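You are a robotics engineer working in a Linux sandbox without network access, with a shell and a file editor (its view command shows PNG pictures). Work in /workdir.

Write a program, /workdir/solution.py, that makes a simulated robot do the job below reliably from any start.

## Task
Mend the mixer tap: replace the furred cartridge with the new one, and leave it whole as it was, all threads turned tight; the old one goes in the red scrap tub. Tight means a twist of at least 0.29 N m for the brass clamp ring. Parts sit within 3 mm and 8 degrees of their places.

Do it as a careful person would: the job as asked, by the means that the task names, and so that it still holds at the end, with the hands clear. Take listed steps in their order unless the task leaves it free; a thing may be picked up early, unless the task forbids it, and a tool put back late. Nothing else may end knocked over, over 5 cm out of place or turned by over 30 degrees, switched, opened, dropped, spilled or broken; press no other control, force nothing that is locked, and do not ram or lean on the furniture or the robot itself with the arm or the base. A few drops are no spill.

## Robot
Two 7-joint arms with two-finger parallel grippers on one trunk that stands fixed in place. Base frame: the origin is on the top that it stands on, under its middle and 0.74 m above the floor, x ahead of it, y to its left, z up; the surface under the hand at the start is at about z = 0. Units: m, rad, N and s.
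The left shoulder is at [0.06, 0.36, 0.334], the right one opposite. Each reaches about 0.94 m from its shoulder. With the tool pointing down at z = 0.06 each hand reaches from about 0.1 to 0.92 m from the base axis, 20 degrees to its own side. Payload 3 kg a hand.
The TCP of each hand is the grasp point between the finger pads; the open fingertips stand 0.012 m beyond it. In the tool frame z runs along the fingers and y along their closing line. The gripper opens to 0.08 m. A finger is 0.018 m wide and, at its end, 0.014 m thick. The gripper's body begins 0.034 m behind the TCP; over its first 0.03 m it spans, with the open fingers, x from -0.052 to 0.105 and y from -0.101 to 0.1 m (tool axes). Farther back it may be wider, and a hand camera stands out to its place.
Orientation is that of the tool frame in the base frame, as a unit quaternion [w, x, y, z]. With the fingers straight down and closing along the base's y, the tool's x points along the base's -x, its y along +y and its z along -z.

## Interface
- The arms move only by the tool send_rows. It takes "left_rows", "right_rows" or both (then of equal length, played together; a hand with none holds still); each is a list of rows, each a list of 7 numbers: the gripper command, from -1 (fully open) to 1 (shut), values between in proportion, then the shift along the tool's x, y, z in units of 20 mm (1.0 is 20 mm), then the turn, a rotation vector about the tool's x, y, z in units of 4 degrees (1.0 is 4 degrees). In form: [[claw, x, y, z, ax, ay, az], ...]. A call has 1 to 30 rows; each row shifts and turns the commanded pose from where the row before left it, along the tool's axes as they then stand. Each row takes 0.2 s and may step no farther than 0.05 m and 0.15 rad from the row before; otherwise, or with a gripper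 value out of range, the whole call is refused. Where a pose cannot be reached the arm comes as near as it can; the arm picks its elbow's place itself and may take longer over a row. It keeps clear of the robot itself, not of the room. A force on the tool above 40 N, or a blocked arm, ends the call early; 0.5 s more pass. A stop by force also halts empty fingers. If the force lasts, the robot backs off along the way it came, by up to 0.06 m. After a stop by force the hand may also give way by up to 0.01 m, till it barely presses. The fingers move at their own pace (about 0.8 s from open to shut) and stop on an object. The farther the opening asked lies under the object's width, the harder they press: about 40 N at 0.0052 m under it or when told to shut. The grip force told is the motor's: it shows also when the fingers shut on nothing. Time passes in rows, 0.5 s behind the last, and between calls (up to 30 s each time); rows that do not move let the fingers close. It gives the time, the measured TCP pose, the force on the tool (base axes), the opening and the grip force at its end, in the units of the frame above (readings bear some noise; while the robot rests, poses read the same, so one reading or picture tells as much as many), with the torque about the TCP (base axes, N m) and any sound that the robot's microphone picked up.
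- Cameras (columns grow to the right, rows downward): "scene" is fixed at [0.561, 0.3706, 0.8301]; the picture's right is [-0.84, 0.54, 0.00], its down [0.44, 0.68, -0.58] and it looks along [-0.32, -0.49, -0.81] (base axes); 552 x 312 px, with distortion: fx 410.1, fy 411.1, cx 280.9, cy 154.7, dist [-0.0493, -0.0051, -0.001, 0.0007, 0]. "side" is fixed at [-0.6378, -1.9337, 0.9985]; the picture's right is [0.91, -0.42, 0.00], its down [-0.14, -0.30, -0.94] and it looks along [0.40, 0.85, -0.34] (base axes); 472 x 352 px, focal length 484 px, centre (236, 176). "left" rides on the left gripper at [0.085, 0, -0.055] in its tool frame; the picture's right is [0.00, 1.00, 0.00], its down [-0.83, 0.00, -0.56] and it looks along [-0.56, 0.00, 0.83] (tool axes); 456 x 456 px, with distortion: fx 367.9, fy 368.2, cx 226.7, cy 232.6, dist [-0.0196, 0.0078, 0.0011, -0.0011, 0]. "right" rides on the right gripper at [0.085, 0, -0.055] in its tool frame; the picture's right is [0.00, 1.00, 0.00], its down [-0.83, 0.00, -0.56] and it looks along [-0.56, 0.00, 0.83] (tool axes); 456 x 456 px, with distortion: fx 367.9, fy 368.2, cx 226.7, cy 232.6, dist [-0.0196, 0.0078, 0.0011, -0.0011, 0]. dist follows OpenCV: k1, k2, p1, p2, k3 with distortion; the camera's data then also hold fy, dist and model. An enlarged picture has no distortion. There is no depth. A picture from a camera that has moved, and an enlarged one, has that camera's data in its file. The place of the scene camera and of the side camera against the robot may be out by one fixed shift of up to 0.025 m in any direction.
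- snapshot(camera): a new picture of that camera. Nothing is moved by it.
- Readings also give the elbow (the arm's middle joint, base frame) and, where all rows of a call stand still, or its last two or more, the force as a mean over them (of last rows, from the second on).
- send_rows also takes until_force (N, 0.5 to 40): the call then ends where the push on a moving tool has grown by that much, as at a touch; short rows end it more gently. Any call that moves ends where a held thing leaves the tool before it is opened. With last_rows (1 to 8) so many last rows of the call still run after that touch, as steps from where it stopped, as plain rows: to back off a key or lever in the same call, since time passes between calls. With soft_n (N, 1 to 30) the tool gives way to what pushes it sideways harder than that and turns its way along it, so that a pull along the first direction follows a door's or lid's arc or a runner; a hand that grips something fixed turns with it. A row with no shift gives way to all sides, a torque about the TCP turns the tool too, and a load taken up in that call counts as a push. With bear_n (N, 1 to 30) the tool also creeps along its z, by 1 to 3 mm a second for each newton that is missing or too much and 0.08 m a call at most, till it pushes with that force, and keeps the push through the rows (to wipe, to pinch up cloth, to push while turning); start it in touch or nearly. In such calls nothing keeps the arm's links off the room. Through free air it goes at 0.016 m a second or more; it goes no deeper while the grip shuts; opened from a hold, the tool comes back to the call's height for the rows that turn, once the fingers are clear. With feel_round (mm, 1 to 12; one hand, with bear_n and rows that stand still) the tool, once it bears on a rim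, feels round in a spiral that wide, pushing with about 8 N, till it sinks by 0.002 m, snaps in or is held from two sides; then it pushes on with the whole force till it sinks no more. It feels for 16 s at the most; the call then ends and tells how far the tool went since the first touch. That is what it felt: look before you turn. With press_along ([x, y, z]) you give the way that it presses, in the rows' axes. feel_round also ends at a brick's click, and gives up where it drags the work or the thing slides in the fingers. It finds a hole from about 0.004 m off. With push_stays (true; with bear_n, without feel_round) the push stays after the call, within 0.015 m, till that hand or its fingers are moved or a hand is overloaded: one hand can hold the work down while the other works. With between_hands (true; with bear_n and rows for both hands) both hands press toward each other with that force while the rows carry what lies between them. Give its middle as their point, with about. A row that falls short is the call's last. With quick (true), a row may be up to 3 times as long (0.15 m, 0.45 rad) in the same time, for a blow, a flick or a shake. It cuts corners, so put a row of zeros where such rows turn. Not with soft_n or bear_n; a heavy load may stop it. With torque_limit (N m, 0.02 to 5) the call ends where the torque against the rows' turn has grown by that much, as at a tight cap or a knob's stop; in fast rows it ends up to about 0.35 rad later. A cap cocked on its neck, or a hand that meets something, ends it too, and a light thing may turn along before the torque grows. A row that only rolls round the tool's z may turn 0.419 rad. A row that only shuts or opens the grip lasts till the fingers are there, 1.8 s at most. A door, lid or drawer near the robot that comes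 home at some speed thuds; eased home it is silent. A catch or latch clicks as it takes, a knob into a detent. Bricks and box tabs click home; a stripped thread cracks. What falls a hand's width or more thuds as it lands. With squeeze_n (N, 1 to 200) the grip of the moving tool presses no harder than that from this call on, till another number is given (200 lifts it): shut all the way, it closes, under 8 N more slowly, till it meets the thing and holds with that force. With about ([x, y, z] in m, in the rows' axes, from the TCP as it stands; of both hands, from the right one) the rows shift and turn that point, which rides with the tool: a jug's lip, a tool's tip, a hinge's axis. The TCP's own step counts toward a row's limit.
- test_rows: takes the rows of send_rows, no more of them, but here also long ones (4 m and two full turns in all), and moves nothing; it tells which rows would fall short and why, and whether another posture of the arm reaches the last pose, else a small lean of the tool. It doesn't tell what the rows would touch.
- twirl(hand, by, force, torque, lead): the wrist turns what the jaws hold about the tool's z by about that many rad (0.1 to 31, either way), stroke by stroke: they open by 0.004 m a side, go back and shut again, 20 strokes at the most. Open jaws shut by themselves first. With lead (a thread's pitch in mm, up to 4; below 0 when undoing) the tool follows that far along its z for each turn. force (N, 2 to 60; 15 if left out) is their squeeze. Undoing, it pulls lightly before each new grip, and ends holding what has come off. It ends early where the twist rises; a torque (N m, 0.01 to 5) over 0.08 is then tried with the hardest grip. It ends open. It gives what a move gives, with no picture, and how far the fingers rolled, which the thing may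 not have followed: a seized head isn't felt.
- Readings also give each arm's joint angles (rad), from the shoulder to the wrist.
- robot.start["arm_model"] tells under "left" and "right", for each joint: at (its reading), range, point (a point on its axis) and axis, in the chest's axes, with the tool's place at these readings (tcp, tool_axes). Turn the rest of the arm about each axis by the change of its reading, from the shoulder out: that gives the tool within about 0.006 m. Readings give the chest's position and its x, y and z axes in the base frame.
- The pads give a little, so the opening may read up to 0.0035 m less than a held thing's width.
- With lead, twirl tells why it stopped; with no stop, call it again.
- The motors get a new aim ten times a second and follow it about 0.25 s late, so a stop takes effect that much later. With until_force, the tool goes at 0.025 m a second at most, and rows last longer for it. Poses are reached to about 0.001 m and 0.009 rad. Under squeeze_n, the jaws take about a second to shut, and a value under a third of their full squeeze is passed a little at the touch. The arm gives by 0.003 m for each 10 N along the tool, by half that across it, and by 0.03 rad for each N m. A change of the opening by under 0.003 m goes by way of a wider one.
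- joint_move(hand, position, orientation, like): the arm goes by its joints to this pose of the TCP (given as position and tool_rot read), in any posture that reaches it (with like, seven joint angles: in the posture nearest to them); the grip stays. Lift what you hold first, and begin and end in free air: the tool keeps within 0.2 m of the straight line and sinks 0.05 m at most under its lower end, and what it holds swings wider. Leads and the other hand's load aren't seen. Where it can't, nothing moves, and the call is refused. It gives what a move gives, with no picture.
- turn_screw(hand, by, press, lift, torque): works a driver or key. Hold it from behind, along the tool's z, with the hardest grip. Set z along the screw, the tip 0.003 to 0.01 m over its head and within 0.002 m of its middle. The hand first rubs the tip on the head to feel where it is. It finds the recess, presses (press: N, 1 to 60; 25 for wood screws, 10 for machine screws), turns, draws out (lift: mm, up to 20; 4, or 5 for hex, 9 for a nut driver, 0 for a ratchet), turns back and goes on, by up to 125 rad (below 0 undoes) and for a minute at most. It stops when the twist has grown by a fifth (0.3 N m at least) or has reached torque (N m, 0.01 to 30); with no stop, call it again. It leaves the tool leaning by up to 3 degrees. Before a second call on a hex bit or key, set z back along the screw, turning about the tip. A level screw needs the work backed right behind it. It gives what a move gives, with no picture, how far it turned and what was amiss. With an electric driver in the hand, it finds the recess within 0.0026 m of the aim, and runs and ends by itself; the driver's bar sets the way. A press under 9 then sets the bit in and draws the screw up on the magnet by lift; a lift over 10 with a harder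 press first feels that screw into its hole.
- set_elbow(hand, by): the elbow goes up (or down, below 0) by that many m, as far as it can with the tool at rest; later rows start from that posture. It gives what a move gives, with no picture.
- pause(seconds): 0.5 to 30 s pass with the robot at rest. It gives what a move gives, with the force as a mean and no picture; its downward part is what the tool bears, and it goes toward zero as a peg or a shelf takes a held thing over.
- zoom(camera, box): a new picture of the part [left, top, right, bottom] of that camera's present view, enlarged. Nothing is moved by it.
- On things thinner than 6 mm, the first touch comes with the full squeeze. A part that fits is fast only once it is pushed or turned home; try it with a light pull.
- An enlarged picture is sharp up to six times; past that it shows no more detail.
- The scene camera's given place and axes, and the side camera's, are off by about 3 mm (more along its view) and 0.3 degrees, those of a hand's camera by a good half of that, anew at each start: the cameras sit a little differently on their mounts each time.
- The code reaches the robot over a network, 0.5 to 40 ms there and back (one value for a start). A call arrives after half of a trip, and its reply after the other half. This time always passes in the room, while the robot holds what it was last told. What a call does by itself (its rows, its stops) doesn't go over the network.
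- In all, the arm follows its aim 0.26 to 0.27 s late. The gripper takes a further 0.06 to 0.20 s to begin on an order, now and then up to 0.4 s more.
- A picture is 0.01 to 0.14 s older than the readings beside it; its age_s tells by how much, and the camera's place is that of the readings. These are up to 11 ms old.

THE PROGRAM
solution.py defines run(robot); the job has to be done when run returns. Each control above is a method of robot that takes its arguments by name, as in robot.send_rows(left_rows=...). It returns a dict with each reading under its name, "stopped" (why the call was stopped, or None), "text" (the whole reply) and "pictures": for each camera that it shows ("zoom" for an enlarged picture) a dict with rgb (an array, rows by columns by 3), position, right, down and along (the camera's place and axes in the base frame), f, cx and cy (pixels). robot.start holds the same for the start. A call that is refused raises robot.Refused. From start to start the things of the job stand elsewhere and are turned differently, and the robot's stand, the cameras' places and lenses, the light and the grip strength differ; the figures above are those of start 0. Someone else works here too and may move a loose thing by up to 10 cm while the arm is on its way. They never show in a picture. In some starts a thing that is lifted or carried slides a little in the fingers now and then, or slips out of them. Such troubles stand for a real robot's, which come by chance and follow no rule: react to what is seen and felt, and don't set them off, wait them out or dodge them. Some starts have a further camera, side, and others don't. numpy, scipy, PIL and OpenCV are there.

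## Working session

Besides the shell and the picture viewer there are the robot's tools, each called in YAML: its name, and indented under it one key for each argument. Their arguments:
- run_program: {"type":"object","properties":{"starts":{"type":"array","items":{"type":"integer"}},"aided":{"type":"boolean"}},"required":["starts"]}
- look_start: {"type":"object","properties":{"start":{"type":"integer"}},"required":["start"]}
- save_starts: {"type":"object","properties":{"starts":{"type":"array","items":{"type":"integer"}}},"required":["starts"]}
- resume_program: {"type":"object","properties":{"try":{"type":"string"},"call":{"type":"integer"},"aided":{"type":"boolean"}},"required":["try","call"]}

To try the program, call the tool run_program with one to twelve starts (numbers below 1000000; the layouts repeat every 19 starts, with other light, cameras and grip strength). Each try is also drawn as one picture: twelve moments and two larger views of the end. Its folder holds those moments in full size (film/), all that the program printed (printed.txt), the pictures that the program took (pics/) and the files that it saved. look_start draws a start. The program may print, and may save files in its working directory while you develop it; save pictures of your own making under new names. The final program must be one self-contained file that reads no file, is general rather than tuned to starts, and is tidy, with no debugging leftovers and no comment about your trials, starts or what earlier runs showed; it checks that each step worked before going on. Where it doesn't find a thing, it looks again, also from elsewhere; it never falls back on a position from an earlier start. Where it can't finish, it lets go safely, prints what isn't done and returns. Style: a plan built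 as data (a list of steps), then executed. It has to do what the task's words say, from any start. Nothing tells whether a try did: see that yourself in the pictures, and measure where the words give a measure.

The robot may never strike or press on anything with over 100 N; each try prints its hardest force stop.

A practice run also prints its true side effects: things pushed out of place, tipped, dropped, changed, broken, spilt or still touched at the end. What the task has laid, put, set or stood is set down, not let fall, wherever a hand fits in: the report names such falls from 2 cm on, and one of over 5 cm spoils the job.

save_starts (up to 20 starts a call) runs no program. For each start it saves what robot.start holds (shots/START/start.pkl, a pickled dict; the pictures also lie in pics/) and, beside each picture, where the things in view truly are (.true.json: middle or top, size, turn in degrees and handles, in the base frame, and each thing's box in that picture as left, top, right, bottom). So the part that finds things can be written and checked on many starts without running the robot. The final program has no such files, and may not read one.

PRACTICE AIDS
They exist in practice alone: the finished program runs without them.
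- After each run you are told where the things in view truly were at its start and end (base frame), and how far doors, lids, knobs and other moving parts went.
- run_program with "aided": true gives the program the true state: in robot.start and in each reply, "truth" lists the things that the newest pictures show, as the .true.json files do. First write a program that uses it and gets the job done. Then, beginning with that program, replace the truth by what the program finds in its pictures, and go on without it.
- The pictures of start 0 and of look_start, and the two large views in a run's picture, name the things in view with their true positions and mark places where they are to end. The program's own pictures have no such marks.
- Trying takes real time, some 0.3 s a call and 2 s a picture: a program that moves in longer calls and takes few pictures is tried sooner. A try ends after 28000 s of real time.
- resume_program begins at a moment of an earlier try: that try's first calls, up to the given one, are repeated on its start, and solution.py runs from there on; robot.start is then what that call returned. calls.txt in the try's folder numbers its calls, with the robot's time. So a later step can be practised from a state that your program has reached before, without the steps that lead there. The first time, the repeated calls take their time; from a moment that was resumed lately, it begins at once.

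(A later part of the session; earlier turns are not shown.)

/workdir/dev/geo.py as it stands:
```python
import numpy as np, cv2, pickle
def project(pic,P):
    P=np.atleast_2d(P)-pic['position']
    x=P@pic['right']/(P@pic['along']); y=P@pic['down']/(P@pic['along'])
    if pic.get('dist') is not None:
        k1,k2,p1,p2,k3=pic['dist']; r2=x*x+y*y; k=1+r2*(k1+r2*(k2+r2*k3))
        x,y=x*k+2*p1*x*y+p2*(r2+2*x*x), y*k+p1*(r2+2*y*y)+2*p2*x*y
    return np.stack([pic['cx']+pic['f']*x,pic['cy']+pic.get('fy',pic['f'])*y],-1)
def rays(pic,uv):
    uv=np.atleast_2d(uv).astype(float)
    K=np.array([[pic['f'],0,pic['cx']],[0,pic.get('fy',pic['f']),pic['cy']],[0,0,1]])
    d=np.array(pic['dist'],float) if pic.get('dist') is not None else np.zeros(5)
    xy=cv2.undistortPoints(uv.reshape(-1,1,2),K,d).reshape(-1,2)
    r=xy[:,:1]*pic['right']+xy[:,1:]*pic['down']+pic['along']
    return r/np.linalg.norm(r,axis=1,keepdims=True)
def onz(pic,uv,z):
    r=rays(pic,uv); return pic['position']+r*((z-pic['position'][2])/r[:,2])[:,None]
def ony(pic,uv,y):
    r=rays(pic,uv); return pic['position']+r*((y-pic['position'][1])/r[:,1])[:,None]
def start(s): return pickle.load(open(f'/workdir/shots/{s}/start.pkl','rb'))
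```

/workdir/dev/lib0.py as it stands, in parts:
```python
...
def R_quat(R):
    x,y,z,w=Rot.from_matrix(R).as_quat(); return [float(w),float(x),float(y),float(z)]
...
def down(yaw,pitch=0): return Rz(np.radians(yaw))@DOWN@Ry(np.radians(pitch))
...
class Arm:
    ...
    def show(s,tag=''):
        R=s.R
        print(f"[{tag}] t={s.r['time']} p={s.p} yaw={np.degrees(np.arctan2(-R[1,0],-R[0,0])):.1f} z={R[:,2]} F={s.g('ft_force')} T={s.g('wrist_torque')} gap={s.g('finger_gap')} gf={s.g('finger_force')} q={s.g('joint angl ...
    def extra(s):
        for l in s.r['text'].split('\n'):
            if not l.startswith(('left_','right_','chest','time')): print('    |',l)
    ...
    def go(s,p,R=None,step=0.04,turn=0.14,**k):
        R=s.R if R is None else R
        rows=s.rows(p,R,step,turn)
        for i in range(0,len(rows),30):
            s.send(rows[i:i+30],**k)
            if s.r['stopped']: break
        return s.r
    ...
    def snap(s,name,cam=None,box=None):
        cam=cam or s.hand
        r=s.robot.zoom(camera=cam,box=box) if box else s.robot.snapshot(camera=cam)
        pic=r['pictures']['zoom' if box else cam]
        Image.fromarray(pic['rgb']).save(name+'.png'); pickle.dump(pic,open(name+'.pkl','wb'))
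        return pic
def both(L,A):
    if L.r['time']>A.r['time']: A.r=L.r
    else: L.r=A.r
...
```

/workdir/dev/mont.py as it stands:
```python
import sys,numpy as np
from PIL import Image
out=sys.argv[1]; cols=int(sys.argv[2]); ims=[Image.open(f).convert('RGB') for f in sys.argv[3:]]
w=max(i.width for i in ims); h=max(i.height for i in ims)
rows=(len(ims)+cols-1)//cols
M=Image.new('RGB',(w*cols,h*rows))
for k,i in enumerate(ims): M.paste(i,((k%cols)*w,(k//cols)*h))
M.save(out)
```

View /tmp/a.png

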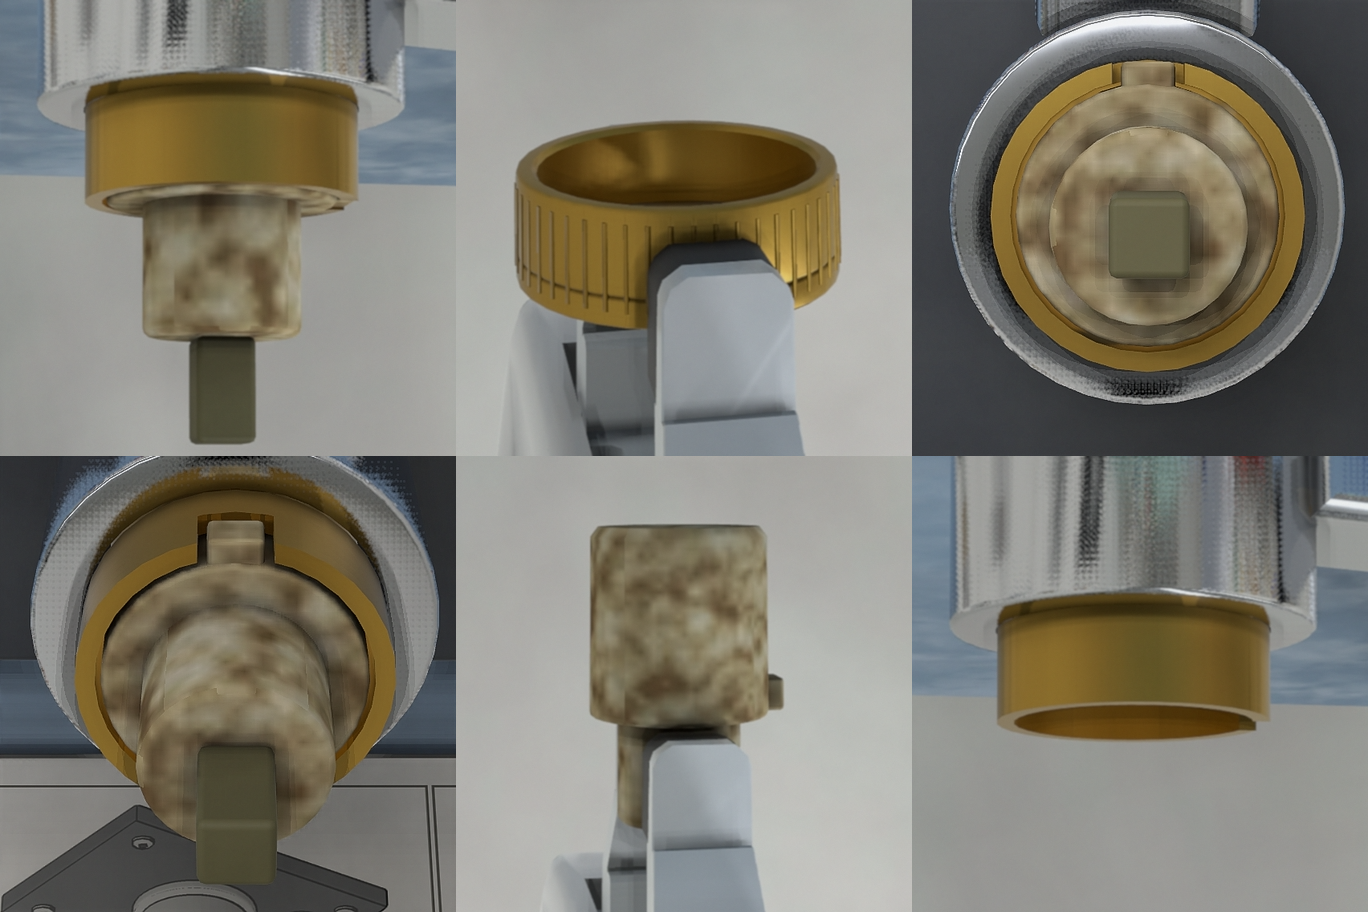

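```bash
cd /workdir; python3 dev/mont.py /tmp/a.png 3 shots/{1,2,4,5,17,9}/pics/000_side.png; python3 - <<'EOF'
import sys; sys.path.insert(0,'dev')
from geo import *
np.set_printoptions(precision=3,suppress=True)
p=start(11)['pictures']['scene']; print('table B',onz(p,[[1297-1104,1074-936],[1462-1104,1228-936],[1573-1104,1137-936]],0))
p=start(7)['pictures']['scene']; print('table A',onz(p,[[773-552,670-624],[634-552,786-624],[1063-552,795-624]],0))
for s in range(19):
    d=start(s); print(s,d['left_joint angles'],d['right_joint angles'],d['pictures']['left']['f'],d['pictures']['left']['rgb'].shape,d['pictures']['left']['dist'])
EOF
```

```text
table B [[ 0.425 -0.852 -0.   ]
 [ 0.431  0.535  0.   ]
 [-0.413  0.536  0.   ]]
table A [[ 0.788  0.693  0.   ]
 [-0.069  0.702  0.   ]
 [ 0.779 -0.698  0.   ]]
0 [0.506, 0.145, 0.065, 1.777, -0.01, 1.222, 0.574] [-0.007, -0.379, -0.007, 2.327, -0.005, 1.197, -0.012] 367.9 (456, 456, 3) [-0.02   0.008  0.001 -0.001  0.   ]
1 [0.702, 0.098, 0.084, 1.667, -0.009, 1.377, 0.785] [-0.161, -0.829, -0.044, 2.615, -0.033, 1.356, -0.183] 367.9 (456, 456, 3) [-0.02   0.008  0.001 -0.001  0.   ]
2 [0.668, 0.222, 0.127, 1.499, -0.028, 1.422, 0.798] [-0.389, -0.469, -0.042, 2.365, -0.021, 1.246, -0.421] 367.9 (456, 456, 3) [-0.02   0.008  0.001 -0.001  0.   ]
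3 [0.496, -0.086, 0.154, 1.941, 0.014, 1.285, 0.646] [0.086, -0.538, 0.094, 2.423, 0.051, 1.255, 0.15] 367.9 (456, 456, 3) [-0.02   0.008  0.001 -0.001  0.   ]
4 [0.616, 0.084, 0.157, 1.799, -0.014, 1.26, 0.777] [-0.215, -0.482, -0.045, 2.358, -0.021, 1.265, -0.248] 367.9 (456, 456, 3) [-0.02   0.008  0.001 -0.001  0.   ]
5 [0.093, -0.171, 0.086, 2.054, 0.016, 1.258, 0.171] [0.262, 0.251, 0.077, 1.499, -0.019, 1.393, 0.339] 367.9 (456, 456, 3) [-0.02   0.008  0.001 -0.001  0.   ]
6 [0.616, 0.009, 0.105, 1.833, -0.002, 1.299, 0.721] [-0.527, -0.599, -0.037, 2.512, -0.023, 1.229, -0.55] 367.9 (456, 456, 3) [-0.02   0.008  0.001 -0.001  0.   ]
7 [0.353, -0.161, 0.087, 2.084, 0.016, 1.218, 0.435] [0.021, -0.543, 0.033, 2.44, 0.017, 1.243, 0.044] 367.9 (456, 456, 3) [-0.02   0.008  0.001 -0.001  0.   ]
8 [0.661, 0.049, 0.084, 1.843, -0.003, 1.25, 0.747] [-0.3, -0.407, -0.033, 2.297, -0.014, 1.251, -0.326] 367.9 (456, 456, 3) [-0.02   0.008  0.001 -0.001  0.   ]
9 [0.539, -0.12, 0.086, 2.028, 0.01, 1.232, 0.62] [-0.016, -0.304, -0.016, 2.103, -0.005, 1.342, -0.03] 367.9 (456, 456, 3) [-0.02   0.008  0.001 -0.001  0.   ]
10 [0.503, 0.22, 0.079, 1.7, -0.019, 1.222, 0.586] [-0.058, -0.44, -0.04, 2.243, -0.017, 1.339, -0.089] 367.9 (456, 456, 3) [-0.02   0.008  0.001 -0.001  0.   ]
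11 [0.763, 0.162, 0.063, 1.709, -0.01, 1.271, 0.827] [-0.293, -0.518, -0.045, 2.29, -0.023, 1.37, -0.328] 367.9 (456, 456, 3) [-0.02   0.008  0.001 -0.001  0.   ]
12 [0.316, 0.073, 0.077, 1.916, -0.005, 1.152, 0.394] [0.0, -0.536, -0.03, 2.487, -0.016, 1.19, -0.019] 367.9 (456, 456, 3) [-0.02   0.008  0.001 -0.001  0.   ]
13 [0.379, 0.014, 0.096, 1.731, -0.002, 1.396, 0.475] [0.033, -0.677, 0.07, 2.41, 0.044, 1.407, 0.08] 367.9 (456, 456, 3) [-0.02   0.008  0.001 -0.001  0.   ]
14 [0.494, -0.145, 0.11, 2.065, 0.017, 1.22, 0.597] [0.033, -0.649, -0.016, 2.445, -0.01, 1.346, 0.023] 367.9 (456, 456, 3) [-0.02   0.008  0.001 -0.001  0.   ]
15 [0.524, -0.138, 0.093, 1.963, 0.012, 1.316, 0.611] [0.042, -0.499, 0.077, 2.517, 0.04, 1.124, 0.093] 367.9 (456, 456, 3) [-0.02   0.008  0.001 -0.001  0.   ]
16 [0.445, 0.11, 0.133, 1.833, -0.016, 1.199, 0.581] [-0.03, -0.637, -0.016, 2.583, -0.01, 1.196, -0.04] 367.9 (456, 456, 3) [-0.02   0.008  0.001 -0.001  0.   ]
17 [0.099, -0.677, -0.009, 2.587, -0.007, 1.232, 0.094] [0.347, -0.225, 0.115, 2.002, 0.026, 1.363, 0.454] 367.9 (456, 456, 3) [-0.02   0.008  0.001 -0.001  0.   ]
18 [0.737, -0.077, -0.082, 2.035, -0.007, 1.183, 0.656] [-0.106, -0.368, -0.017, 2.297, -0.007, 1.215, -0.12] 367.9 (456, 456, 3) [-0.02   0.008  0.001 -0.001  0.   ]
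```

View /tmp/a.png

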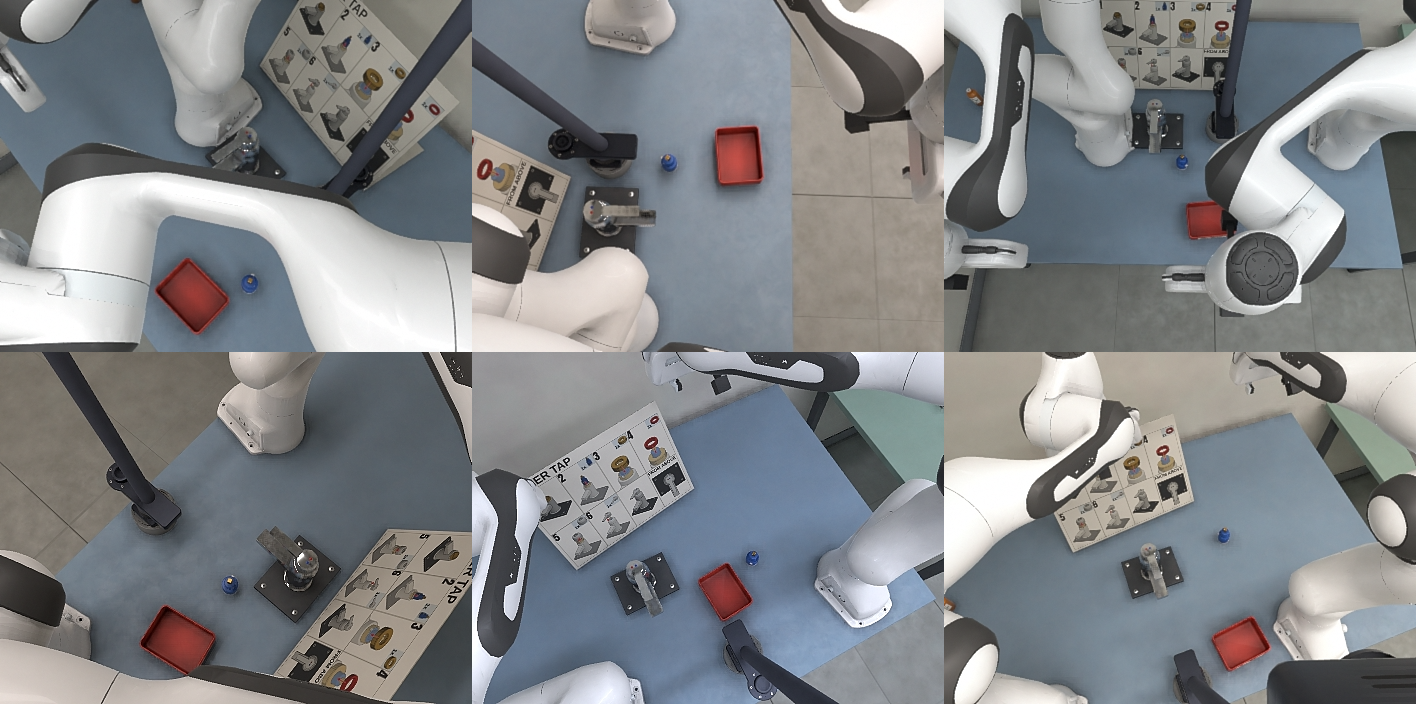

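```bash
cd /workdir; cat > dev/kin.py <<'EOF'
class Chain:
    def __init__(s,start,hand):
        m=start['arm_model'][hand]
        s.at=np.array(m['at']); s.lo,s.hi=np.array(m['range']).T
        s.point=np.array(m['point'])+start['chest position']; s.axis=np.array(m['axis']); s.axis/=np.linalg.norm(s.axis,axis=1,keepdims=True)
        s.tcp=np.array(m['tcp'])+start['chest position']; s.R0=Rot.from_matrix(np.array(m['tool_axes']).T).as_matrix()
    def fk(s,q):
        R=np.eye(3); t=np.zeros(3); P=[];Ax=[]
        Q=Rot.from_rotvec(s.axis*(np.array(q)-s.at)[:,None]).as_matrix()
        for i in range(7):
            P.append(R@s.point[i]+t); Ax.append(R@s.axis[i])
            t=t+R@(s.point[i]-Q[i]@s.point[i]); R=R@Q[i]
        return R@s.tcp+t,R@s.R0,np.array(P),np.array(Ax)
    def ik(s,p,R,q0,pref=None):
        q=np.array(q0,float); pref=q.copy() if pref is None else np.array(pref)
        for it in range(80):
            pp,RR,P,Ax=s.fk(q)
            e=np.r_[p-pp,0.3*Rot.from_matrix(R@RR.T).as_rotvec()]
            J=np.vstack([np.cross(Ax,pp-P).T,0.3*Ax.T])
            Ji=J.T@np.linalg.inv(J@J.T+1e-4*np.eye(6))
            dq=Ji@e+(0.2*(np.eye(7)-Ji@J)@(pref-q) if it<50 else 0)
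            q=np.clip(q+dq*min(1,0.3/(np.abs(dq).max()+1e-9)),s.lo+0.02,s.hi-0.02)
        return q,np.linalg.norm(e)
EOF
cat > dev/e6.py <<'EOF'
def run(robot):
    L=Arm(robot,'left'); A=Arm(robot,'right')
    T=[np.array(t['centre']) for t in robot.start['truth'] if 'dome' in t['name']][0]
    CR=Chain(robot.start,'right'); CL=Chain(robot.start,'left')
    q=[-1.45,-0.1,0,2.2,0,1.04,0]; p,R,_,_=CR.fk(q); print(p)
    A.r=robot.joint_move(hand='right',position=p.tolist(),orientation=R_quat(R),like=q); A.show('park'); both(L,A)
    for yaw in (-90,):
        L.go([0.25,-0.1,0.35],down(yaw)); L.show('mid')
        L.go([T[0],T[1],0.3],down(yaw)); L.show('over'); L.extra()
    for yaw in range(-210,91,30):
        rows=L.rows(L.p,down(-90+(yaw+90)/2),turn=0.4); rows+=L.rows(L.p,down(yaw),R0=down(-90+(yaw+90)/2),turn=0.4)
        rows+=L.rows([T[0],T[1],0.12],down(yaw),R0=down(yaw),step=0.02)
        r=robot.test_rows(left_rows=[[float(v) for v in x] for x in rows]); print(yaw,len(rows),r['text'][:400].replace('\n',' / '))
    print({k:v for k,v in r.items()})
    L.snap('side','side'); L.snap('scene','scene'); L.snap('left')
EOF
cat dev/lib0.py dev/kin.py dev/e6.py > solution.py
```

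```text
(no output)
```

run_program:
  starts: [1,2,4]
  aided: true

```text
start 1: the program ran to its end; ended at 9 s after 17 calls; force stops 0; side effects: none; picture: runs/008_start1/film.png
truly, at the start (base frame, m): new cartridge middle [0.236, 0.018, 0.036], turned -62.0 degrees; chrome dome middle [0.06, -0.2, 0.12], turned 90.0 degrees; mixer lever middle [0.093, -0.2, 0.155], turned 90.0 degrees; red scrap tub top [0.345, -0.04, 0.004], turned -84.0 degrees
truly, at the end (base frame, m): new cartridge middle [0.236, 0.018, 0.036], turned -62.0 degrees; chrome dome middle [0.06, -0.2, 0.12], turned 90.0 degrees; mixer lever middle [0.093, -0.2, 0.155], turned 90.0 degrees; red scrap tub top [0.345, -0.04, 0.004], turned -84.0 degrees; little shampoo bottle middle [-0.035, -0.78, 0.036], turned 79.0 degrees; leaflet middle [-0.225, -0.171, 0.133], turned 84.0 degrees; red scrap tub middle [0.345, -0.04, 0.02], turned 96.0 degrees
does with the tool turned by [-0.262, 0.0, 0.0] rad about the base axes)
30 15 left hand would fall short: row 3, 4, 5, 6, 7, 8, 9, 10, 11, 12, 13, 14, 15 (row 3: the arm would meet the other arm; short by 0.0 m and 0.052 rad; no clear posture reaches the last pose from here; it does with the tool turned by [-0.227, -0.14, 0.0] rad about the base axes)
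60 17 left hand would fall short: row 4, 5, 6, 7, 8, 9, 10, 11, 12, 13, 14, 15, 16, 17 (row 4: the arm would meet the other arm; short by 0.0 m and 0.314 rad; no clear posture reaches the last pose from here; it does with the tool turned by [-0.122, -0.227, 0.0] rad about the base axes)
90 17 left hand would fall short: row 3, 4, 5, 6, 7, 8, 9, 10, 11, 12, 13, 14, 15, 16, 17 (row 3: the arm would meet the other arm; short by 0.0 m and 0.175 rad; no clear posture reaches the last pose from here; it does with the tool turned by [-0.262, 0.0, 0.0] rad about the base axes)
{'stopped': None, 'text': 'left hand would fall short: row 3, 4, 5, 6, 7, 8, 9, 10, 11, 12, 13, 14, 15, 16, 17 (row 3: the arm would meet the other arm; short by 0.0 m and 0.175 rad; no clear posture reaches the last pose from here; it does with the tool turned by [-0.262, 0.0, 0.0] rad about the base axes)', 'left hand would fall short': 'row 3, 4, 5, 6, 7, 8, 9, 10, 11, 12, 13, 14, 15, 16, 17 (row 3: the arm would meet the other arm; short by 0.0 m and 0.175 rad; no clear posture reaches the last pose from here; it does with the tool turned by [-0.262, 0.0, 0.0] rad about the base axes)', 'truth': [{'name': 'new cartridge', 'centre': [0.236, 0.018, 0.036], 'size': [0.035, 0.038, 0.072], 'yaw': -62.0, 'tilt': 0, 'foot_top_z': [0.0, 0.073]}, {'name': 'chrome dome', 'centre': [0.06, -0.2, 0.12], 'size': [0.054, 0.054, 0.034], 'yaw': 90.0, 'tilt': 0, 'foot_top_z': [0.103, 0.137]}, {'name': 'mixer lever', 'centre': [0.093, -0.2, 0.155], 'size': [0.042, 0.109, 0.033], 'yaw': 90.0, 'tilt': 0, 'foot_top_z': [0.139, 0.172]}, {'name': 'red scrap tub', 'top': [0.345, -0.04, 0.004], 'size': [0.12, 0.09], 'yaw': -84.0}, {'name': 'little shampoo bottle', 'centre': [-0.035, -0.78, 0.036], 'size': [0.03, 0.03, 0.072], 'yaw':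 79.0, 'tilt': 0, 'foot_top_z': [0.0, 0.072]}, {'name': 'leaflet', 'centre': [-0.225, -0.171, 0.133], 'size': [0.42, 0.193, 0.265], 'yaw': 84.0, 'tilt': 0, 'foot_top_z': [0.0, 0.265]}, {'name': 'red scrap tub', 'centre': [0.345, -0.04, 0.02], 'size': [0.13, 0.1, 0.04], 'yaw': 96.0, 'tilt': 0, 'foot_top_z': [0.0, 0.04]}], 'pictures': {}}

start 2: the program ran to its end; ended at 10 s after 17 calls; force stops 0; side effects: none; picture: runs/008_start2/film.png
truly, at the start (base frame, m): new cartridge middle [0.136, -0.012, 0.036], turned -124.0 degrees; chrome dome middle [0.01, -0.15, 0.12], turned 90.0 degrees; mixer lever middle [0.043, -0.15, 0.155], turned 90.0 degrees; red scrap tub top [0.295, 0.01, 0.004], turned -84.0 degrees
truly, at the end (base frame, m): new cartridge middle [0.136, -0.012, 0.036], turned -124.0 degrees; chrome dome middle [0.01, -0.15, 0.12], turned 90.0 degrees; mixer lever middle [0.043, -0.15, 0.155], turned 90.0 degrees; red scrap tub top [0.295, 0.01, 0.004], turned -84.0 degrees; leaflet middle [-0.231, -0.23, 0.133], turned 76.0 degrees; little shampoo bottle middle [-0.085, -0.73, 0.036], turned 79.0 degrees; red scrap tub middle [0.295, 0.01, 0.02], turned 96.0 degrees
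he arm reaches the last pose)
0 14 left hand would fall short: row 5, 6, 7, 8, 9, 10, 11, 12, 13, 14 (row 5: the arm would meet the robot's body; short by 0.018 m and 0.0 rad; another posture of the arm reaches the last pose)
30 16 left hand would fall short: row 6, 7, 8, 9, 10, 11, 12, 13, 14, 15, 16 (row 6: the arm would meet the robot's body; short by 0.001 m and 0.262 rad; another posture of the arm reaches the last pose)
60 18 left hand would fall short: row 6, 7, 8, 9, 10, 11, 12, 13, 14, 15, 16, 17, 18 (row 6: the arm would meet the robot's body; short by 0.001 m and 0.122 rad; another posture of the arm reaches the last pose)
90 18 left hand would fall short: row 5, 6, 7, 8, 9, 10, 11, 12, 13, 14, 15, 16, 17, 18 (row 5: the arm would meet the robot's body; short by 0.0 m and 0.14 rad; no clear posture reaches the last pose from here; it does with the tool turned by [-0.262, 0.0, 0.0] rad about the base axes)
{'stopped': None, 'text': "left hand would fall short: row 5, 6, 7, 8, 9, 10, 11, 12, 13, 14, 15, 16, 17, 18 (row 5: the arm would meet the robot's body; short by 0.0 m and 0.14 rad; no clear posture reaches the last pose from here; it does with the tool turned by [-0.262, 0.0, 0.0] rad about the base axes)", 'left hand would fall short': "row 5, 6, 7, 8, 9, 10, 11, 12, 13, 14, 15, 16, 17, 18 (row 5: the arm would meet the robot's body; short by 0.0 m and 0.14 rad; no clear posture reaches the last pose from here; it does with the tool turned by [-0.262, 0.0, 0.0] rad about the base axes)", 'truth': [{'name': 'new cartridge', 'centre': [0.136, -0.012, 0.036], 'size': [0.035, 0.038, 0.072], 'yaw': -124.0, 'tilt': 0, 'foot_top_z': [0.0, 0.073]}, {'name': 'chrome dome', 'centre': [0.01, -0.15, 0.12], 'size': [0.054, 0.054, 0.034], 'yaw': 90.0, 'tilt': 0, 'foot_top_z':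 [0.103, 0.137]}, {'name': 'mixer lever', 'centre': [0.043, -0.15, 0.155], 'size': [0.042, 0.109, 0.033], 'yaw': 90.0, 'tilt': 0, 'foot_top_z': [0.139, 0.172]}, {'name': 'red scrap tub', 'top': [0.295, 0.01, 0.004], 'size': [0.12, 0.09], 'yaw': -84.0}, {'name': 'leaflet', 'centre': [-0.231, -0.23, 0.133], 'size': [0.42, 0.193, 0.265], 'yaw': 76.0, 'tilt': 0, 'foot_top_z': [0.0, 0.265]}, {'name': 'little shampoo bottle', 'centre': [-0.085, -0.73, 0.036], 'size': [0.03, 0.03, 0.072], 'yaw': 79.0, 'tilt': 0, 'foot_top_z': [0.0, 0.072]}, {'name': 'red scrap tub', 'centre': [0.295, 0.01, 0.02], 'size': [0.13, 0.1, 0.04], 'yaw': 96.0, 'tilt': 0, 'foot_top_z': [0.0, 0.04]}], 'pictures': {}}

start 4: the program ran to its end; ended at 8 s after 17 calls; force stops 0; side effects: none; picture: runs/008_start4/film.png
truly, at the start (base frame, m): new cartridge middle [0.123, -0.122, 0.036], turned 133.0 degrees; chrome dome middle [0.01, -0.2, 0.12], turned 90.0 degrees; mixer lever middle [0.044, -0.2, 0.155], turned 90.0 degrees; red scrap tub top [0.295, -0.04, 0.004], turned -84.0 degrees; red scrap tub middle [0.295, -0.04, 0.02], turned 96.0 degrees
truly, at the end (base frame, m): new cartridge middle [0.123, -0.122, 0.036], turned 133.0 degrees; chrome dome middle [0.01, -0.2, 0.12], turned 90.0 degrees; mixer lever middle [0.044, -0.2, 0.155], turned 90.0 degrees; red scrap tub top [0.295, -0.04, 0.004], turned -84.0 degrees; leaflet middle [-0.238, -0.164, 0.133], turned 90.0 degrees; little shampoo bottle middle [-0.085, -0.78, 0.036], turned 80.0 degrees; red scrap tub middle [0.295, -0.04, 0.02], turned 96.0 degrees
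r arm; short by 0.0 m and 0.384 rad; no clear posture reaches the last pose from here; it does with the tool turned by [-0.262, 0.0, 0.0] rad about the base axes)
30 15 left hand would fall short: row 4, 5, 6, 7, 8, 9, 10, 11, 12, 13, 14, 15 (row 4: the arm would meet the other arm; short by 0.0 m and 0.209 rad; no clear posture reaches the last pose from here; it does with the tool turned by [-0.227, -0.14, 0.0] rad about the base axes)
60 17 left hand would fall short: row 4, 5, 6, 7, 8, 9, 10, 11, 12, 13, 14, 15, 16, 17 (row 4: the arm would meet the other arm; short by 0.0 m and 0.122 rad; another posture of the arm reaches the last pose)
90 17 left hand would fall short: row 4, 5, 6, 7, 8, 9, 10, 11, 12, 13, 14, 15, 16, 17 (row 4: the arm would meet the other arm; short by 0.0 m and 0.384 rad; no clear posture reaches the last pose from here; it does with the tool turned by [0.0, -0.524, 0.0] rad about the base axes)
{'stopped': None, 'text': 'left hand would fall short: row 4, 5, 6, 7, 8, 9, 10, 11, 12, 13, 14, 15, 16, 17 (row 4: the arm would meet the other arm; short by 0.0 m and 0.384 rad; no clear posture reaches the last pose from here; it does with the tool turned by [0.0, -0.524, 0.0] rad about the base axes)', 'left hand would fall short': 'row 4, 5, 6, 7, 8, 9, 10, 11, 12, 13, 14, 15, 16, 17 (row 4: the arm would meet the other arm; short by 0.0 m and 0.384 rad; no clear posture reaches the last pose from here; it does with the tool turned by [0.0, -0.524, 0.0] rad about the base axes)', 'truth': [{'name': 'new cartridge', 'centre': [0.123, -0.122, 0.036], 'size': [0.035, 0.038, 0.072], 'yaw': 133.0, 'tilt': 0, 'foot_top_z': [0.0, 0.073]}, {'name': 'chrome dome', 'centre': [0.01, -0.2, 0.12], 'size': [0.054, 0.054, 0.034], 'yaw': 90.0, 'tilt': 0, 'foot_top_z':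 [0.103, 0.137]}, {'name': 'mixer lever', 'centre': [0.044, -0.2, 0.155], 'size': [0.042, 0.109, 0.033], 'yaw': 90.0, 'tilt': 0, 'foot_top_z': [0.139, 0.172]}, {'name': 'red scrap tub', 'top': [0.295, -0.04, 0.004], 'size': [0.12, 0.09], 'yaw': -84.0}, {'name': 'leaflet', 'centre': [-0.238, -0.164, 0.133], 'size': [0.42, 0.193, 0.265], 'yaw': 90.0, 'tilt': 0, 'foot_top_z': [0.0, 0.265]}, {'name': 'little shampoo bottle', 'centre': [-0.085, -0.78, 0.036], 'size': [0.03, 0.03, 0.072], 'yaw': 80.0, 'tilt': 0, 'foot_top_z': [0.0, 0.072]}, {'name': 'red scrap tub', 'centre': [0.295, -0.04, 0.02], 'size': [0.13, 0.1, 0.04], 'yaw': 96.0, 'tilt': 0, 'foot_top_z': [0.0, 0.04]}], 'pictures': {}}
```

```bash
cd /workdir; for s in 1 2 4; do head -16 runs/008_start$s/printed.txt | sed 's/left hand would fall short: row [0-9, ]*//; s/F=.*gf=[0-9.]*//' | cut -c1-150; done;  python3 dev/mont.py /tmp/a.png 3 runs/008_start{1,2,4}/scene.png runs/008_start{1,2,4}/side.png
```

```text
[ 0.1217 -0.8683  0.3272]
[park] t=3.0 p=[ 0.1213 -0.8688  0.3268] yaw=-83.0 z=[ 0.  0. -1.]  q=[-1.372, -0.098, -0.075, 2.197, -0.009, 1.044, 0.003] stop=None
[mid] t=6.0 p=[ 0.2484 -0.098   0.3507] yaw=-90.2 z=[-0.     -0.0028 -1.    ]  q=[0.904, -0.178, 0.264, 2.217, 0.054, 1.094, -0.435] stop=None
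[over] t=7.9 p=[ 0.0617 -0.2007  0.299 ] yaw=-89.8 z=[ 0.  0. -1.]  q=[1.07, 0.08, 0.508, 2.068, -0.047, 1.002, 0.033] stop=None
-210 15 (row 2: the arm would meet the other arm; short by 0.0 m and 0.14 rad; no clear posture reaches the last pose from here; it does with the tool
-180 13 (row 2: the arm would meet the other arm; short by 0.0 m and 0.227 rad; no clear posture reaches the last pose from here; it does with the too
-150 13 (row 3: the arm would meet the other arm; short by 0.0 m and 0.227 rad; no clear posture reaches the last pose from here; it does with the too
-120 11 every row is in reach
-90 11 every row is in reach
-60 11 every row is in reach
-30 13 (row 5: the arm would meet the other arm; short by 0.02 m and 0.052 rad; no clear posture reaches the last pose from here; it does with the too
0 13 (row 3: the arm would meet the other arm; short by 0.0 m and 0.175 rad; no clear posture reaches the last pose from here; it does with the tool t
30 15 (row 3: the arm would meet the other arm; short by 0.0 m and 0.052 rad; no clear posture reaches the last pose from here; it does with the tool 
60 17 (row 4: the arm would meet the other arm; short by 0.0 m and 0.314 rad; no clear posture reaches the last pose from here; it does with the tool 
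90 17 (row 3: the arm would meet the other arm; short by 0.0 m and 0.175 rad; no clear posture reaches the last pose from here; it does with the tool 
{'stopped': None, 'text': '(row 3: the arm would meet the other arm; short by 0.0 m and 0.175 rad; no clear posture reaches the last pose from here; i
[ 0.1215 -0.8683  0.3269]
[park] t=2.6 p=[ 0.1215 -0.8686  0.3263] yaw=-83.2 z=[ 0.  0. -1.]  q=[-1.386, -0.098, -0.063, 2.199, -0.007, 1.04, 0.007] stop=None
[mid] t=5.6 p=[ 0.2497 -0.1007  0.35  ] yaw=-90.2 z=[ 0.0014  0.0042 -1.    ]  q=[0.841, -0.169, 0.325, 2.204, 0.056, 1.101, -0.436] stop=None
[over] t=9.7 p=[ 0.0239 -0.1448  0.3041] yaw=-89.7 z=[-0.0028 -0.     -1.    ]  q=[2.759, -0.201, -1.084, 2.248, -0.209, 0.998, 0.234] stop=None
    | left hand out of reach, approached as far as the arm can: row 7 (row 7: the arm would meet the robot's body; short by 0.012 m and 0.0 rad)
-210 16 (row 7: the arm would meet the robot's body; short by 0.018 m and 0.0 rad; another posture of the arm reaches the last pose)
-180 14 (row 5: the arm would meet the robot's body; short by 0.016 m and 0.0 rad; no clear posture reaches the last pose from here; it does with the 
-150 14 (row 5: the arm would meet the robot's body; short by 0.019 m and 0.0 rad; another posture of the arm reaches the last pose)
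-120 12 (row 3: the arm would meet the robot's body; short by 0.018 m and 0.0 rad; another posture of the arm reaches the last pose)
-90 12 (row 3: the arm would meet the robot's body; short by 0.018 m and 0.0 rad; another posture of the arm reaches the last pose)
-60 12 (row 3: the arm would meet the robot's body; short by 0.019 m and 0.0 rad; another posture of the arm reaches the last pose)
-30 14 (row 5: the arm would meet the robot's body; short by 0.019 m and 0.0 rad; another posture of the arm reaches the last pose)
0 14 (row 5: the arm would meet the robot's body; short by 0.018 m and 0.0 rad; another posture of the arm reaches the last pose)
30 16 (row 6: the arm would meet the robot's body; short by 0.001 m and 0.262 rad; another posture of the arm reaches the last pose)
60 18 (row 6: the arm would meet the robot's body; short by 0.001 m and 0.122 rad; another posture of the arm reaches the last pose)
90 18 (row 5: the arm would meet the robot's body; short by 0.0 m and 0.14 rad; no clear posture reaches the last pose from here; it does with the too
[ 0.1218 -0.8684  0.3272]
[park] t=2.9 p=[ 0.1215 -0.8683  0.3271] yaw=-83.0 z=[ 0.0002 -0.0028 -1.    ]  q=[-1.374, -0.101, -0.075, 2.201, -0.009, 1.037, 0.005] stop=None
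[mid] t=5.8 p=[ 0.2495 -0.0999  0.3518] yaw=-90.3 z=[ 0.      0.0028 -1.    ]  q=[0.833, -0.171, 0.333, 2.201, 0.059, 1.107, -0.442] stop=None
[over] t=7.9 p=[ 0.0091 -0.1996  0.2984] yaw=-90.0 z=[-0.0028  0.     -1.    ]  q=[1.044, 0.093, 0.63, 2.065, -0.061, 1.002, 0.134] stop=None
-210 15 (row 3: the arm would meet the other arm; short by 0.0 m and 0.314 rad; another posture of the arm reaches the last pose)
-180 13 (row 3: the arm would meet the other arm; short by 0.0 m and 0.436 rad; no clear posture reaches the last pose from here; it does with the too
-150 13 (row 4: the arm would meet the other arm; short by 0.0 m and 0.314 rad; no clear posture reaches the last pose from here; it does with the too
-120 11 every row is in reach
-90 11 every row is in reach
-60 11 every row is in reach
-30 13 every row is in reach
0 13 (row 4: the arm would meet the other arm; short by 0.0 m and 0.384 rad; no clear posture reaches the last pose from here; it does with the tool t
30 15 (row 4: the arm would meet the other arm; short by 0.0 m and 0.209 rad; no clear posture reaches the last pose from here; it does with the tool 
60 17 (row 4: the arm would meet the other arm; short by 0.0 m and 0.122 rad; another posture of the arm reaches the last pose)
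90 17 (row 4: the arm would meet the other arm; short by 0.0 m and 0.384 rad; no clear posture reaches the last pose from here; it does with the tool 
{'stopped': None, 'text': '(row 4: the arm would meet the other arm; short by 0.0 m and 0.384 rad; no clear posture reaches the last pose from here; i
```

View /tmp/a.png

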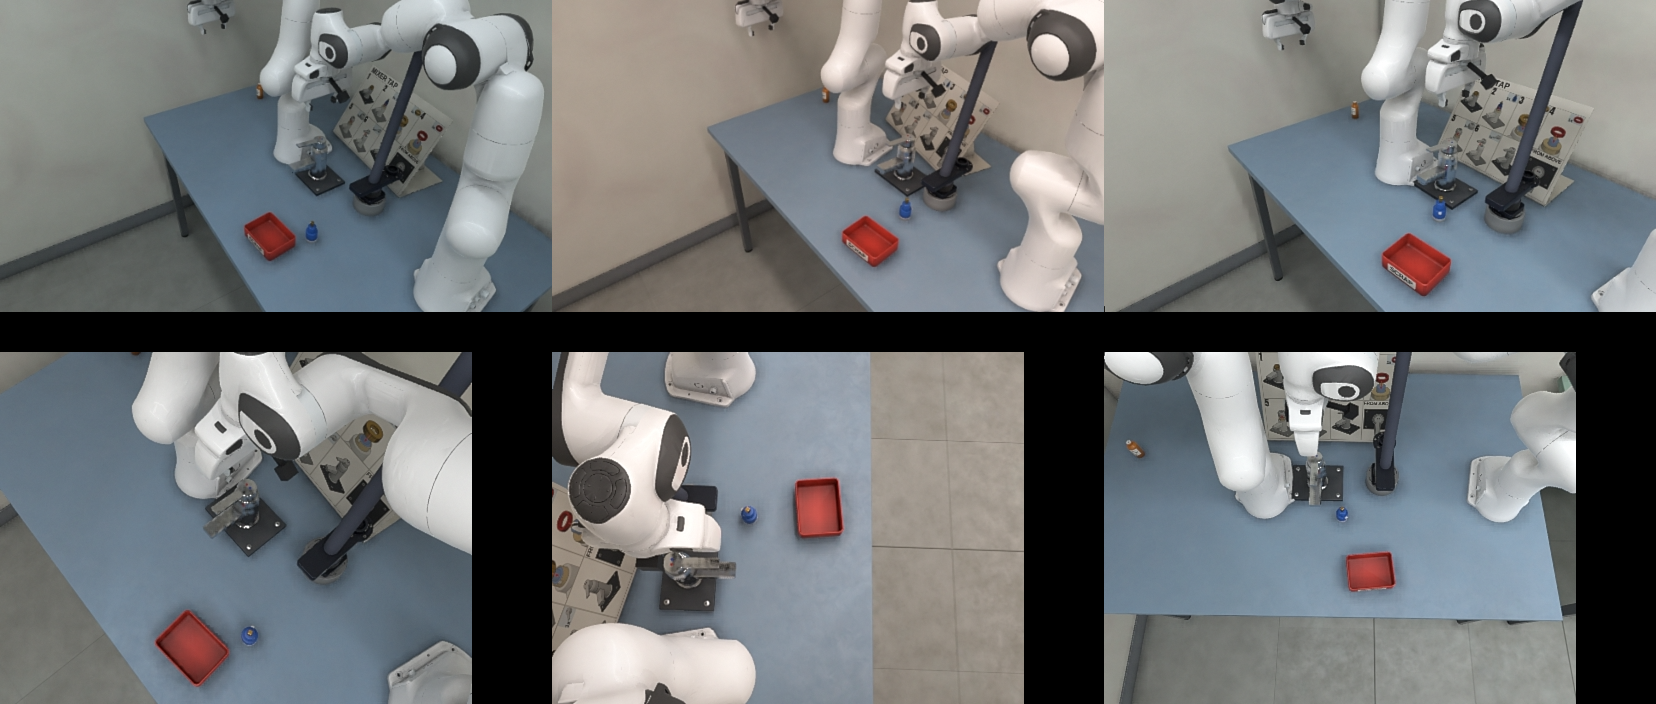

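```bash
cd /workdir; cat >> dev/lib0.py <<'EOF'
import builtins,re
_log=open('log.txt','w')
def print(*a,**k): builtins.print(*a,file=_log,flush=True,**k)
def yaw_limit(L,p,yaw0,sign,step=5):
    R0=down(yaw0)
    rows=[[L.claw,*(L.R.T@(np.array(p)-L.p)/0.02),*(Rot.from_matrix(L.R.T@R0).as_rotvec()/np.radians(4))]]
    rows+=[[L.claw,0,0,0,0,0,-sign*step/4]]*29
    t=L.robot.test_rows(left_rows=[[float(v) for v in x] for x in rows])['text']
    m=re.search(r'\(row (\d+): ([^;]*);',t)
    if not m: return yaw0+sign*step*29,'ok'
    k=int(m.group(1))
    return (None if k==1 else yaw0+sign*step*(k-2)),m.group(2).replace('the arm would meet the','')
EOF
cat > dev/e7.py <<'EOF'
def run(robot):
    L=Arm(robot,'left'); A=Arm(robot,'right')
    T=[np.array(t['centre']) for t in robot.start['truth'] if 'dome' in t['name']][0]
    CR=Chain(robot.start,'right'); CL=Chain(robot.start,'left')
    L.go([0.3,-0.05,0.35],down(-90))
    for q1 in (-0.9,-1.2,-1.57,-1.9,-2.2):
        q=[q1,0.1,0,1.9,0,1.14,0]; p,R,_,_=CR.fk(q)
        A.r=robot.joint_move(hand='right',position=p.tolist(),orientation=R_quat(R),like=q); A.show('park'); both(L,A)
        p=np.array([0.16,-0.12,0.3]); q,e=CL.ik(p,down(-90),[0.2,0.6,1.3,2.2,-0.5,1.0,0])
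        L.r=robot.joint_move(hand='left',position=p.tolist(),orientation=R_quat(down(-90)),like=q.tolist()); L.show('pre')
        for T in ([0.06,-0.2],[0.01,-0.2],[0.01,-0.15]):
            for z in (0.12,0.155,0.19,0.24):
                print('   ',T,z,yaw_limit(L,[*T,z],-90,-1),yaw_limit(L,[*T,z],-90,1))
        L.go([0.3,-0.05,0.35],down(-90))
EOF
cat dev/lib0.py dev/kin.py dev/e7.py > solution.py
```

```text
(no output)
```

run_program:
  starts: [2]
  aided: true

```text
start 2: the program ran to its end; ended at 33 s after 136 calls; force stops 0; side effects: none; picture: runs/009_start2/film.png
truly, at the start (base frame, m): new cartridge middle [0.136, -0.012, 0.036], turned -124.0 degrees; chrome dome middle [0.01, -0.15, 0.12], turned 90.0 degrees; mixer lever middle [0.043, -0.15, 0.155], turned 90.0 degrees; red scrap tub top [0.295, 0.01, 0.004], turned -84.0 degrees
truly, at the end (base frame, m): new cartridge middle [0.136, -0.012, 0.036], turned -124.0 degrees; chrome dome middle [0.01, -0.15, 0.12], turned 90.0 degrees; mixer lever middle [0.043, -0.15, 0.155], turned 90.0 degrees; red scrap tub top [0.295, 0.01, 0.004], turned -84.0 degrees; red scrap tub middle [0.295, 0.01, 0.02], turned 96.0 degrees
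```

```bash
cd /workdir; cat runs/009_start2/log.txt | sed 's/F=.*gf=[0-9.]*//' | cut -c1-150
```

```text
[park] t=4.8 p=[ 0.4236 -0.8188  0.3481] yaw=-51.4 z=[ 0.0018 -0.0009 -1.    ]  q=[-0.764, 0.101, -0.141, 1.901, 0.017, 1.14, -0.016] stop=None
[pre] t=8.3 p=[ 0.1601 -0.1203  0.2998] yaw=-89.8 z=[ 0.     -0.0028 -1.    ]  q=[-0.354, 0.597, 1.84, 2.272, -0.641, 1.136, 0.274] stop=None
    [0.06, -0.2] 0.12 (-145, " robot's body") (-30, " robot's body")
    [0.06, -0.2] 0.155 (-160, ' other arm') (-20, ' other arm')
    [0.06, -0.2] 0.19 (-100, ' other arm') (-15, ' other arm')
    [0.06, -0.2] 0.24 (-90, ' other arm') (-30, ' other arm')
    [0.01, -0.2] 0.12 (-145, ' other arm') (5, ' other arm')
    [0.01, -0.2] 0.155 (-235, 'ok') (15, " robot's body")
    [0.01, -0.2] 0.19 (-125, ' other arm') (15, ' other arm')
    [0.01, -0.2] 0.24 (-105, ' other arm') (0, ' other arm')
    [0.01, -0.15] 0.12 (-235, 'ok') (-15, " robot's body")
    [0.01, -0.15] 0.155 (-235, 'ok') (-10, " robot's body")
    [0.01, -0.15] 0.19 (-235, 'ok') (-5, " robot's body")
    [0.01, -0.15] 0.24 (-235, 'ok') (0, " robot's body")
[park] t=12.1 p=[ 0.2712 -0.9058  0.3482] yaw=-68.7 z=[ 0.  0. -1.]  q=[-1.059, 0.101, -0.147, 1.901, 0.016, 1.141, -0.014] stop=None
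[pre] t=13.5 p=[ 0.1604 -0.1198  0.3   ] yaw=-90.0 z=[ 0.      0.0028 -1.    ]  q=[-0.358, 0.586, 1.843, 2.271, -0.628, 1.136, 0.264] stop=None
    [0.06, -0.2] 0.12 (-145, " robot's body") (-30, " robot's body")
    [0.06, -0.2] 0.155 (-160, ' other arm') (-30, ' other arm')
    [0.06, -0.2] 0.19 (-120, ' other arm') (-25, ' other arm')
    [0.06, -0.2] 0.24 (-110, ' other arm') (-20, ' other arm')
    [0.01, -0.2] 0.12 (-145, ' other arm') (-5, ' other arm')
    [0.01, -0.2] 0.155 (-145, ' other arm') (-10, ' other arm')
    [0.01, -0.2] 0.19 (-155, ' other arm') (-5, ' other arm')
    [0.01, -0.2] 0.24 (-130, ' other arm') (-5, ' other arm')
    [0.01, -0.15] 0.12 (-235, 'ok') (-15, " robot's body")
    [0.01, -0.15] 0.155 (-235, 'ok') (-10, " robot's body")
    [0.01, -0.15] 0.19 (-235, 'ok') (-10, " robot's body")
    [0.01, -0.15] 0.24 (-235, 'ok') (0, " robot's body")
[park] t=18.0 p=[ 0.0616 -0.9453  0.3492] yaw=-89.8 z=[ 0.     -0.0057 -1.    ]  q=[-1.491, 0.098, -0.08, 1.904, 0.007, 1.136, -0.007] stop=None
[pre] t=19.3 p=[ 0.1599 -0.1202  0.3   ] yaw=-90.0 z=[ 0.      0.0028 -1.    ]  q=[-0.351, 0.592, 1.84, 2.269, -0.634, 1.14, 0.269] stop=None
    [0.06, -0.2] 0.12 (-145, " robot's body") (-35, ' other arm')
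    [0.06, -0.2] 0.155 (-155, ' other arm') (-35, ' other arm')
    [0.06, -0.2] 0.19 (-165, ' other arm') (-35, ' other arm')
    [0.06, -0.2] 0.24 (-140, ' other arm') (-35, ' other arm')
    [0.01, -0.2] 0.12 (-140, ' other arm') (-15, ' other arm')
    [0.01, -0.2] 0.155 (-140, ' other arm') (-20, ' other arm')
    [0.01, -0.2] 0.19 (-145, ' other arm') (-30, ' other arm')
    [0.01, -0.2] 0.24 (-145, ' other arm') (-35, ' other arm')
    [0.01, -0.15] 0.12 (-235, 'ok') (-15, " robot's body")
    [0.01, -0.15] 0.155 (-235, 'ok') (-10, " robot's body")
    [0.01, -0.15] 0.19 (-235, 'ok') (-5, " robot's body")
    [0.01, -0.15] 0.24 (-235, 'ok') (0, " robot's body")
[park] t=23.8 p=[-0.1284 -0.9142  0.348 ] yaw=-108.6 z=[ 0.0044  0.0007 -1.    ]  q=[-1.829, 0.103, -0.072, 1.897, 0.01, 1.143, -0.012] stop=None
[pre] t=25.2 p=[ 0.16   -0.1203  0.2999] yaw=-90.0 z=[ 0.      0.0028 -1.    ]  q=[-0.358, 0.581, 1.841, 2.271, -0.625, 1.133, 0.262] stop=None
    [0.06, -0.2] 0.12 (-145, " robot's body") (-40, ' other arm')
    [0.06, -0.2] 0.155 (-155, ' other arm') (-40, ' other arm')
    [0.06, -0.2] 0.19 (-155, ' other arm') (-55, ' other arm')
    [0.06, -0.2] 0.24 (-155, ' other arm') (-60, ' other arm')
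    [0.01, -0.2] 0.12 (-135, ' other arm') (-20, ' other arm')
    [0.01, -0.2] 0.155 (-135, ' other arm') (-35, ' other arm')
    [0.01, -0.2] 0.19 (-135, ' other arm') (-45, ' other arm')
    [0.01, -0.2] 0.24 (-135, ' other arm') (-50, ' other arm')
    [0.01, -0.15] 0.12 (-235, 'ok') (-15, " robot's body")
    [0.01, -0.15] 0.155 (-235, 'ok') (-10, " robot's body")
    [0.01, -0.15] 0.19 (-235, 'ok') (-10, " robot's body")
    [0.01, -0.15] 0.24 (-235, 'ok') (0, " robot's body")
[park] t=28.8 p=[-0.2842 -0.8338  0.3487] yaw=-125.7 z=[ 0.0045  0.     -1.    ]  q=[-2.131, 0.101, -0.072, 1.897, 0.012, 1.145, -0.012] stop=None
[pre] t=30.2 p=[ 0.1601 -0.1202  0.2995] yaw=-90.0 z=[ 0.      0.0028 -1.    ]  q=[-0.356, 0.585, 1.84, 2.271, -0.627, 1.134, 0.264] stop=None
    [0.06, -0.2] 0.12 (-145, ' other arm') (-40, ' other arm')
    [0.06, -0.2] 0.155 (-150, ' other arm') (-55, ' other arm')
    [0.06, -0.2] 0.19 (-145, ' other arm') (-70, ' other arm')
    [0.06, -0.2] 0.24 (-150, ' other arm') (-70, ' other arm')
    [0.01, -0.2] 0.12 (-125, ' other arm') (-20, ' other arm')
    [0.01, -0.2] 0.155 (-115, ' other arm') (-60, ' other arm')
    [0.01, -0.2] 0.19 (-105, ' other arm') (-55, ' other arm')
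    [0.01, -0.2] 0.24 (None, ' other arm') (None, ' other arm')
    [0.01, -0.15] 0.12 (-235, 'ok') (-15, " robot's body")
    [0.01, -0.15] 0.155 (-235, 'ok') (-10, " robot's body")
    [0.01, -0.15] 0.19 (-235, 'ok') (-20, ' other arm')
    [0.01, -0.15] 0.24 (-160, ' other arm') (-30, ' other arm')
```

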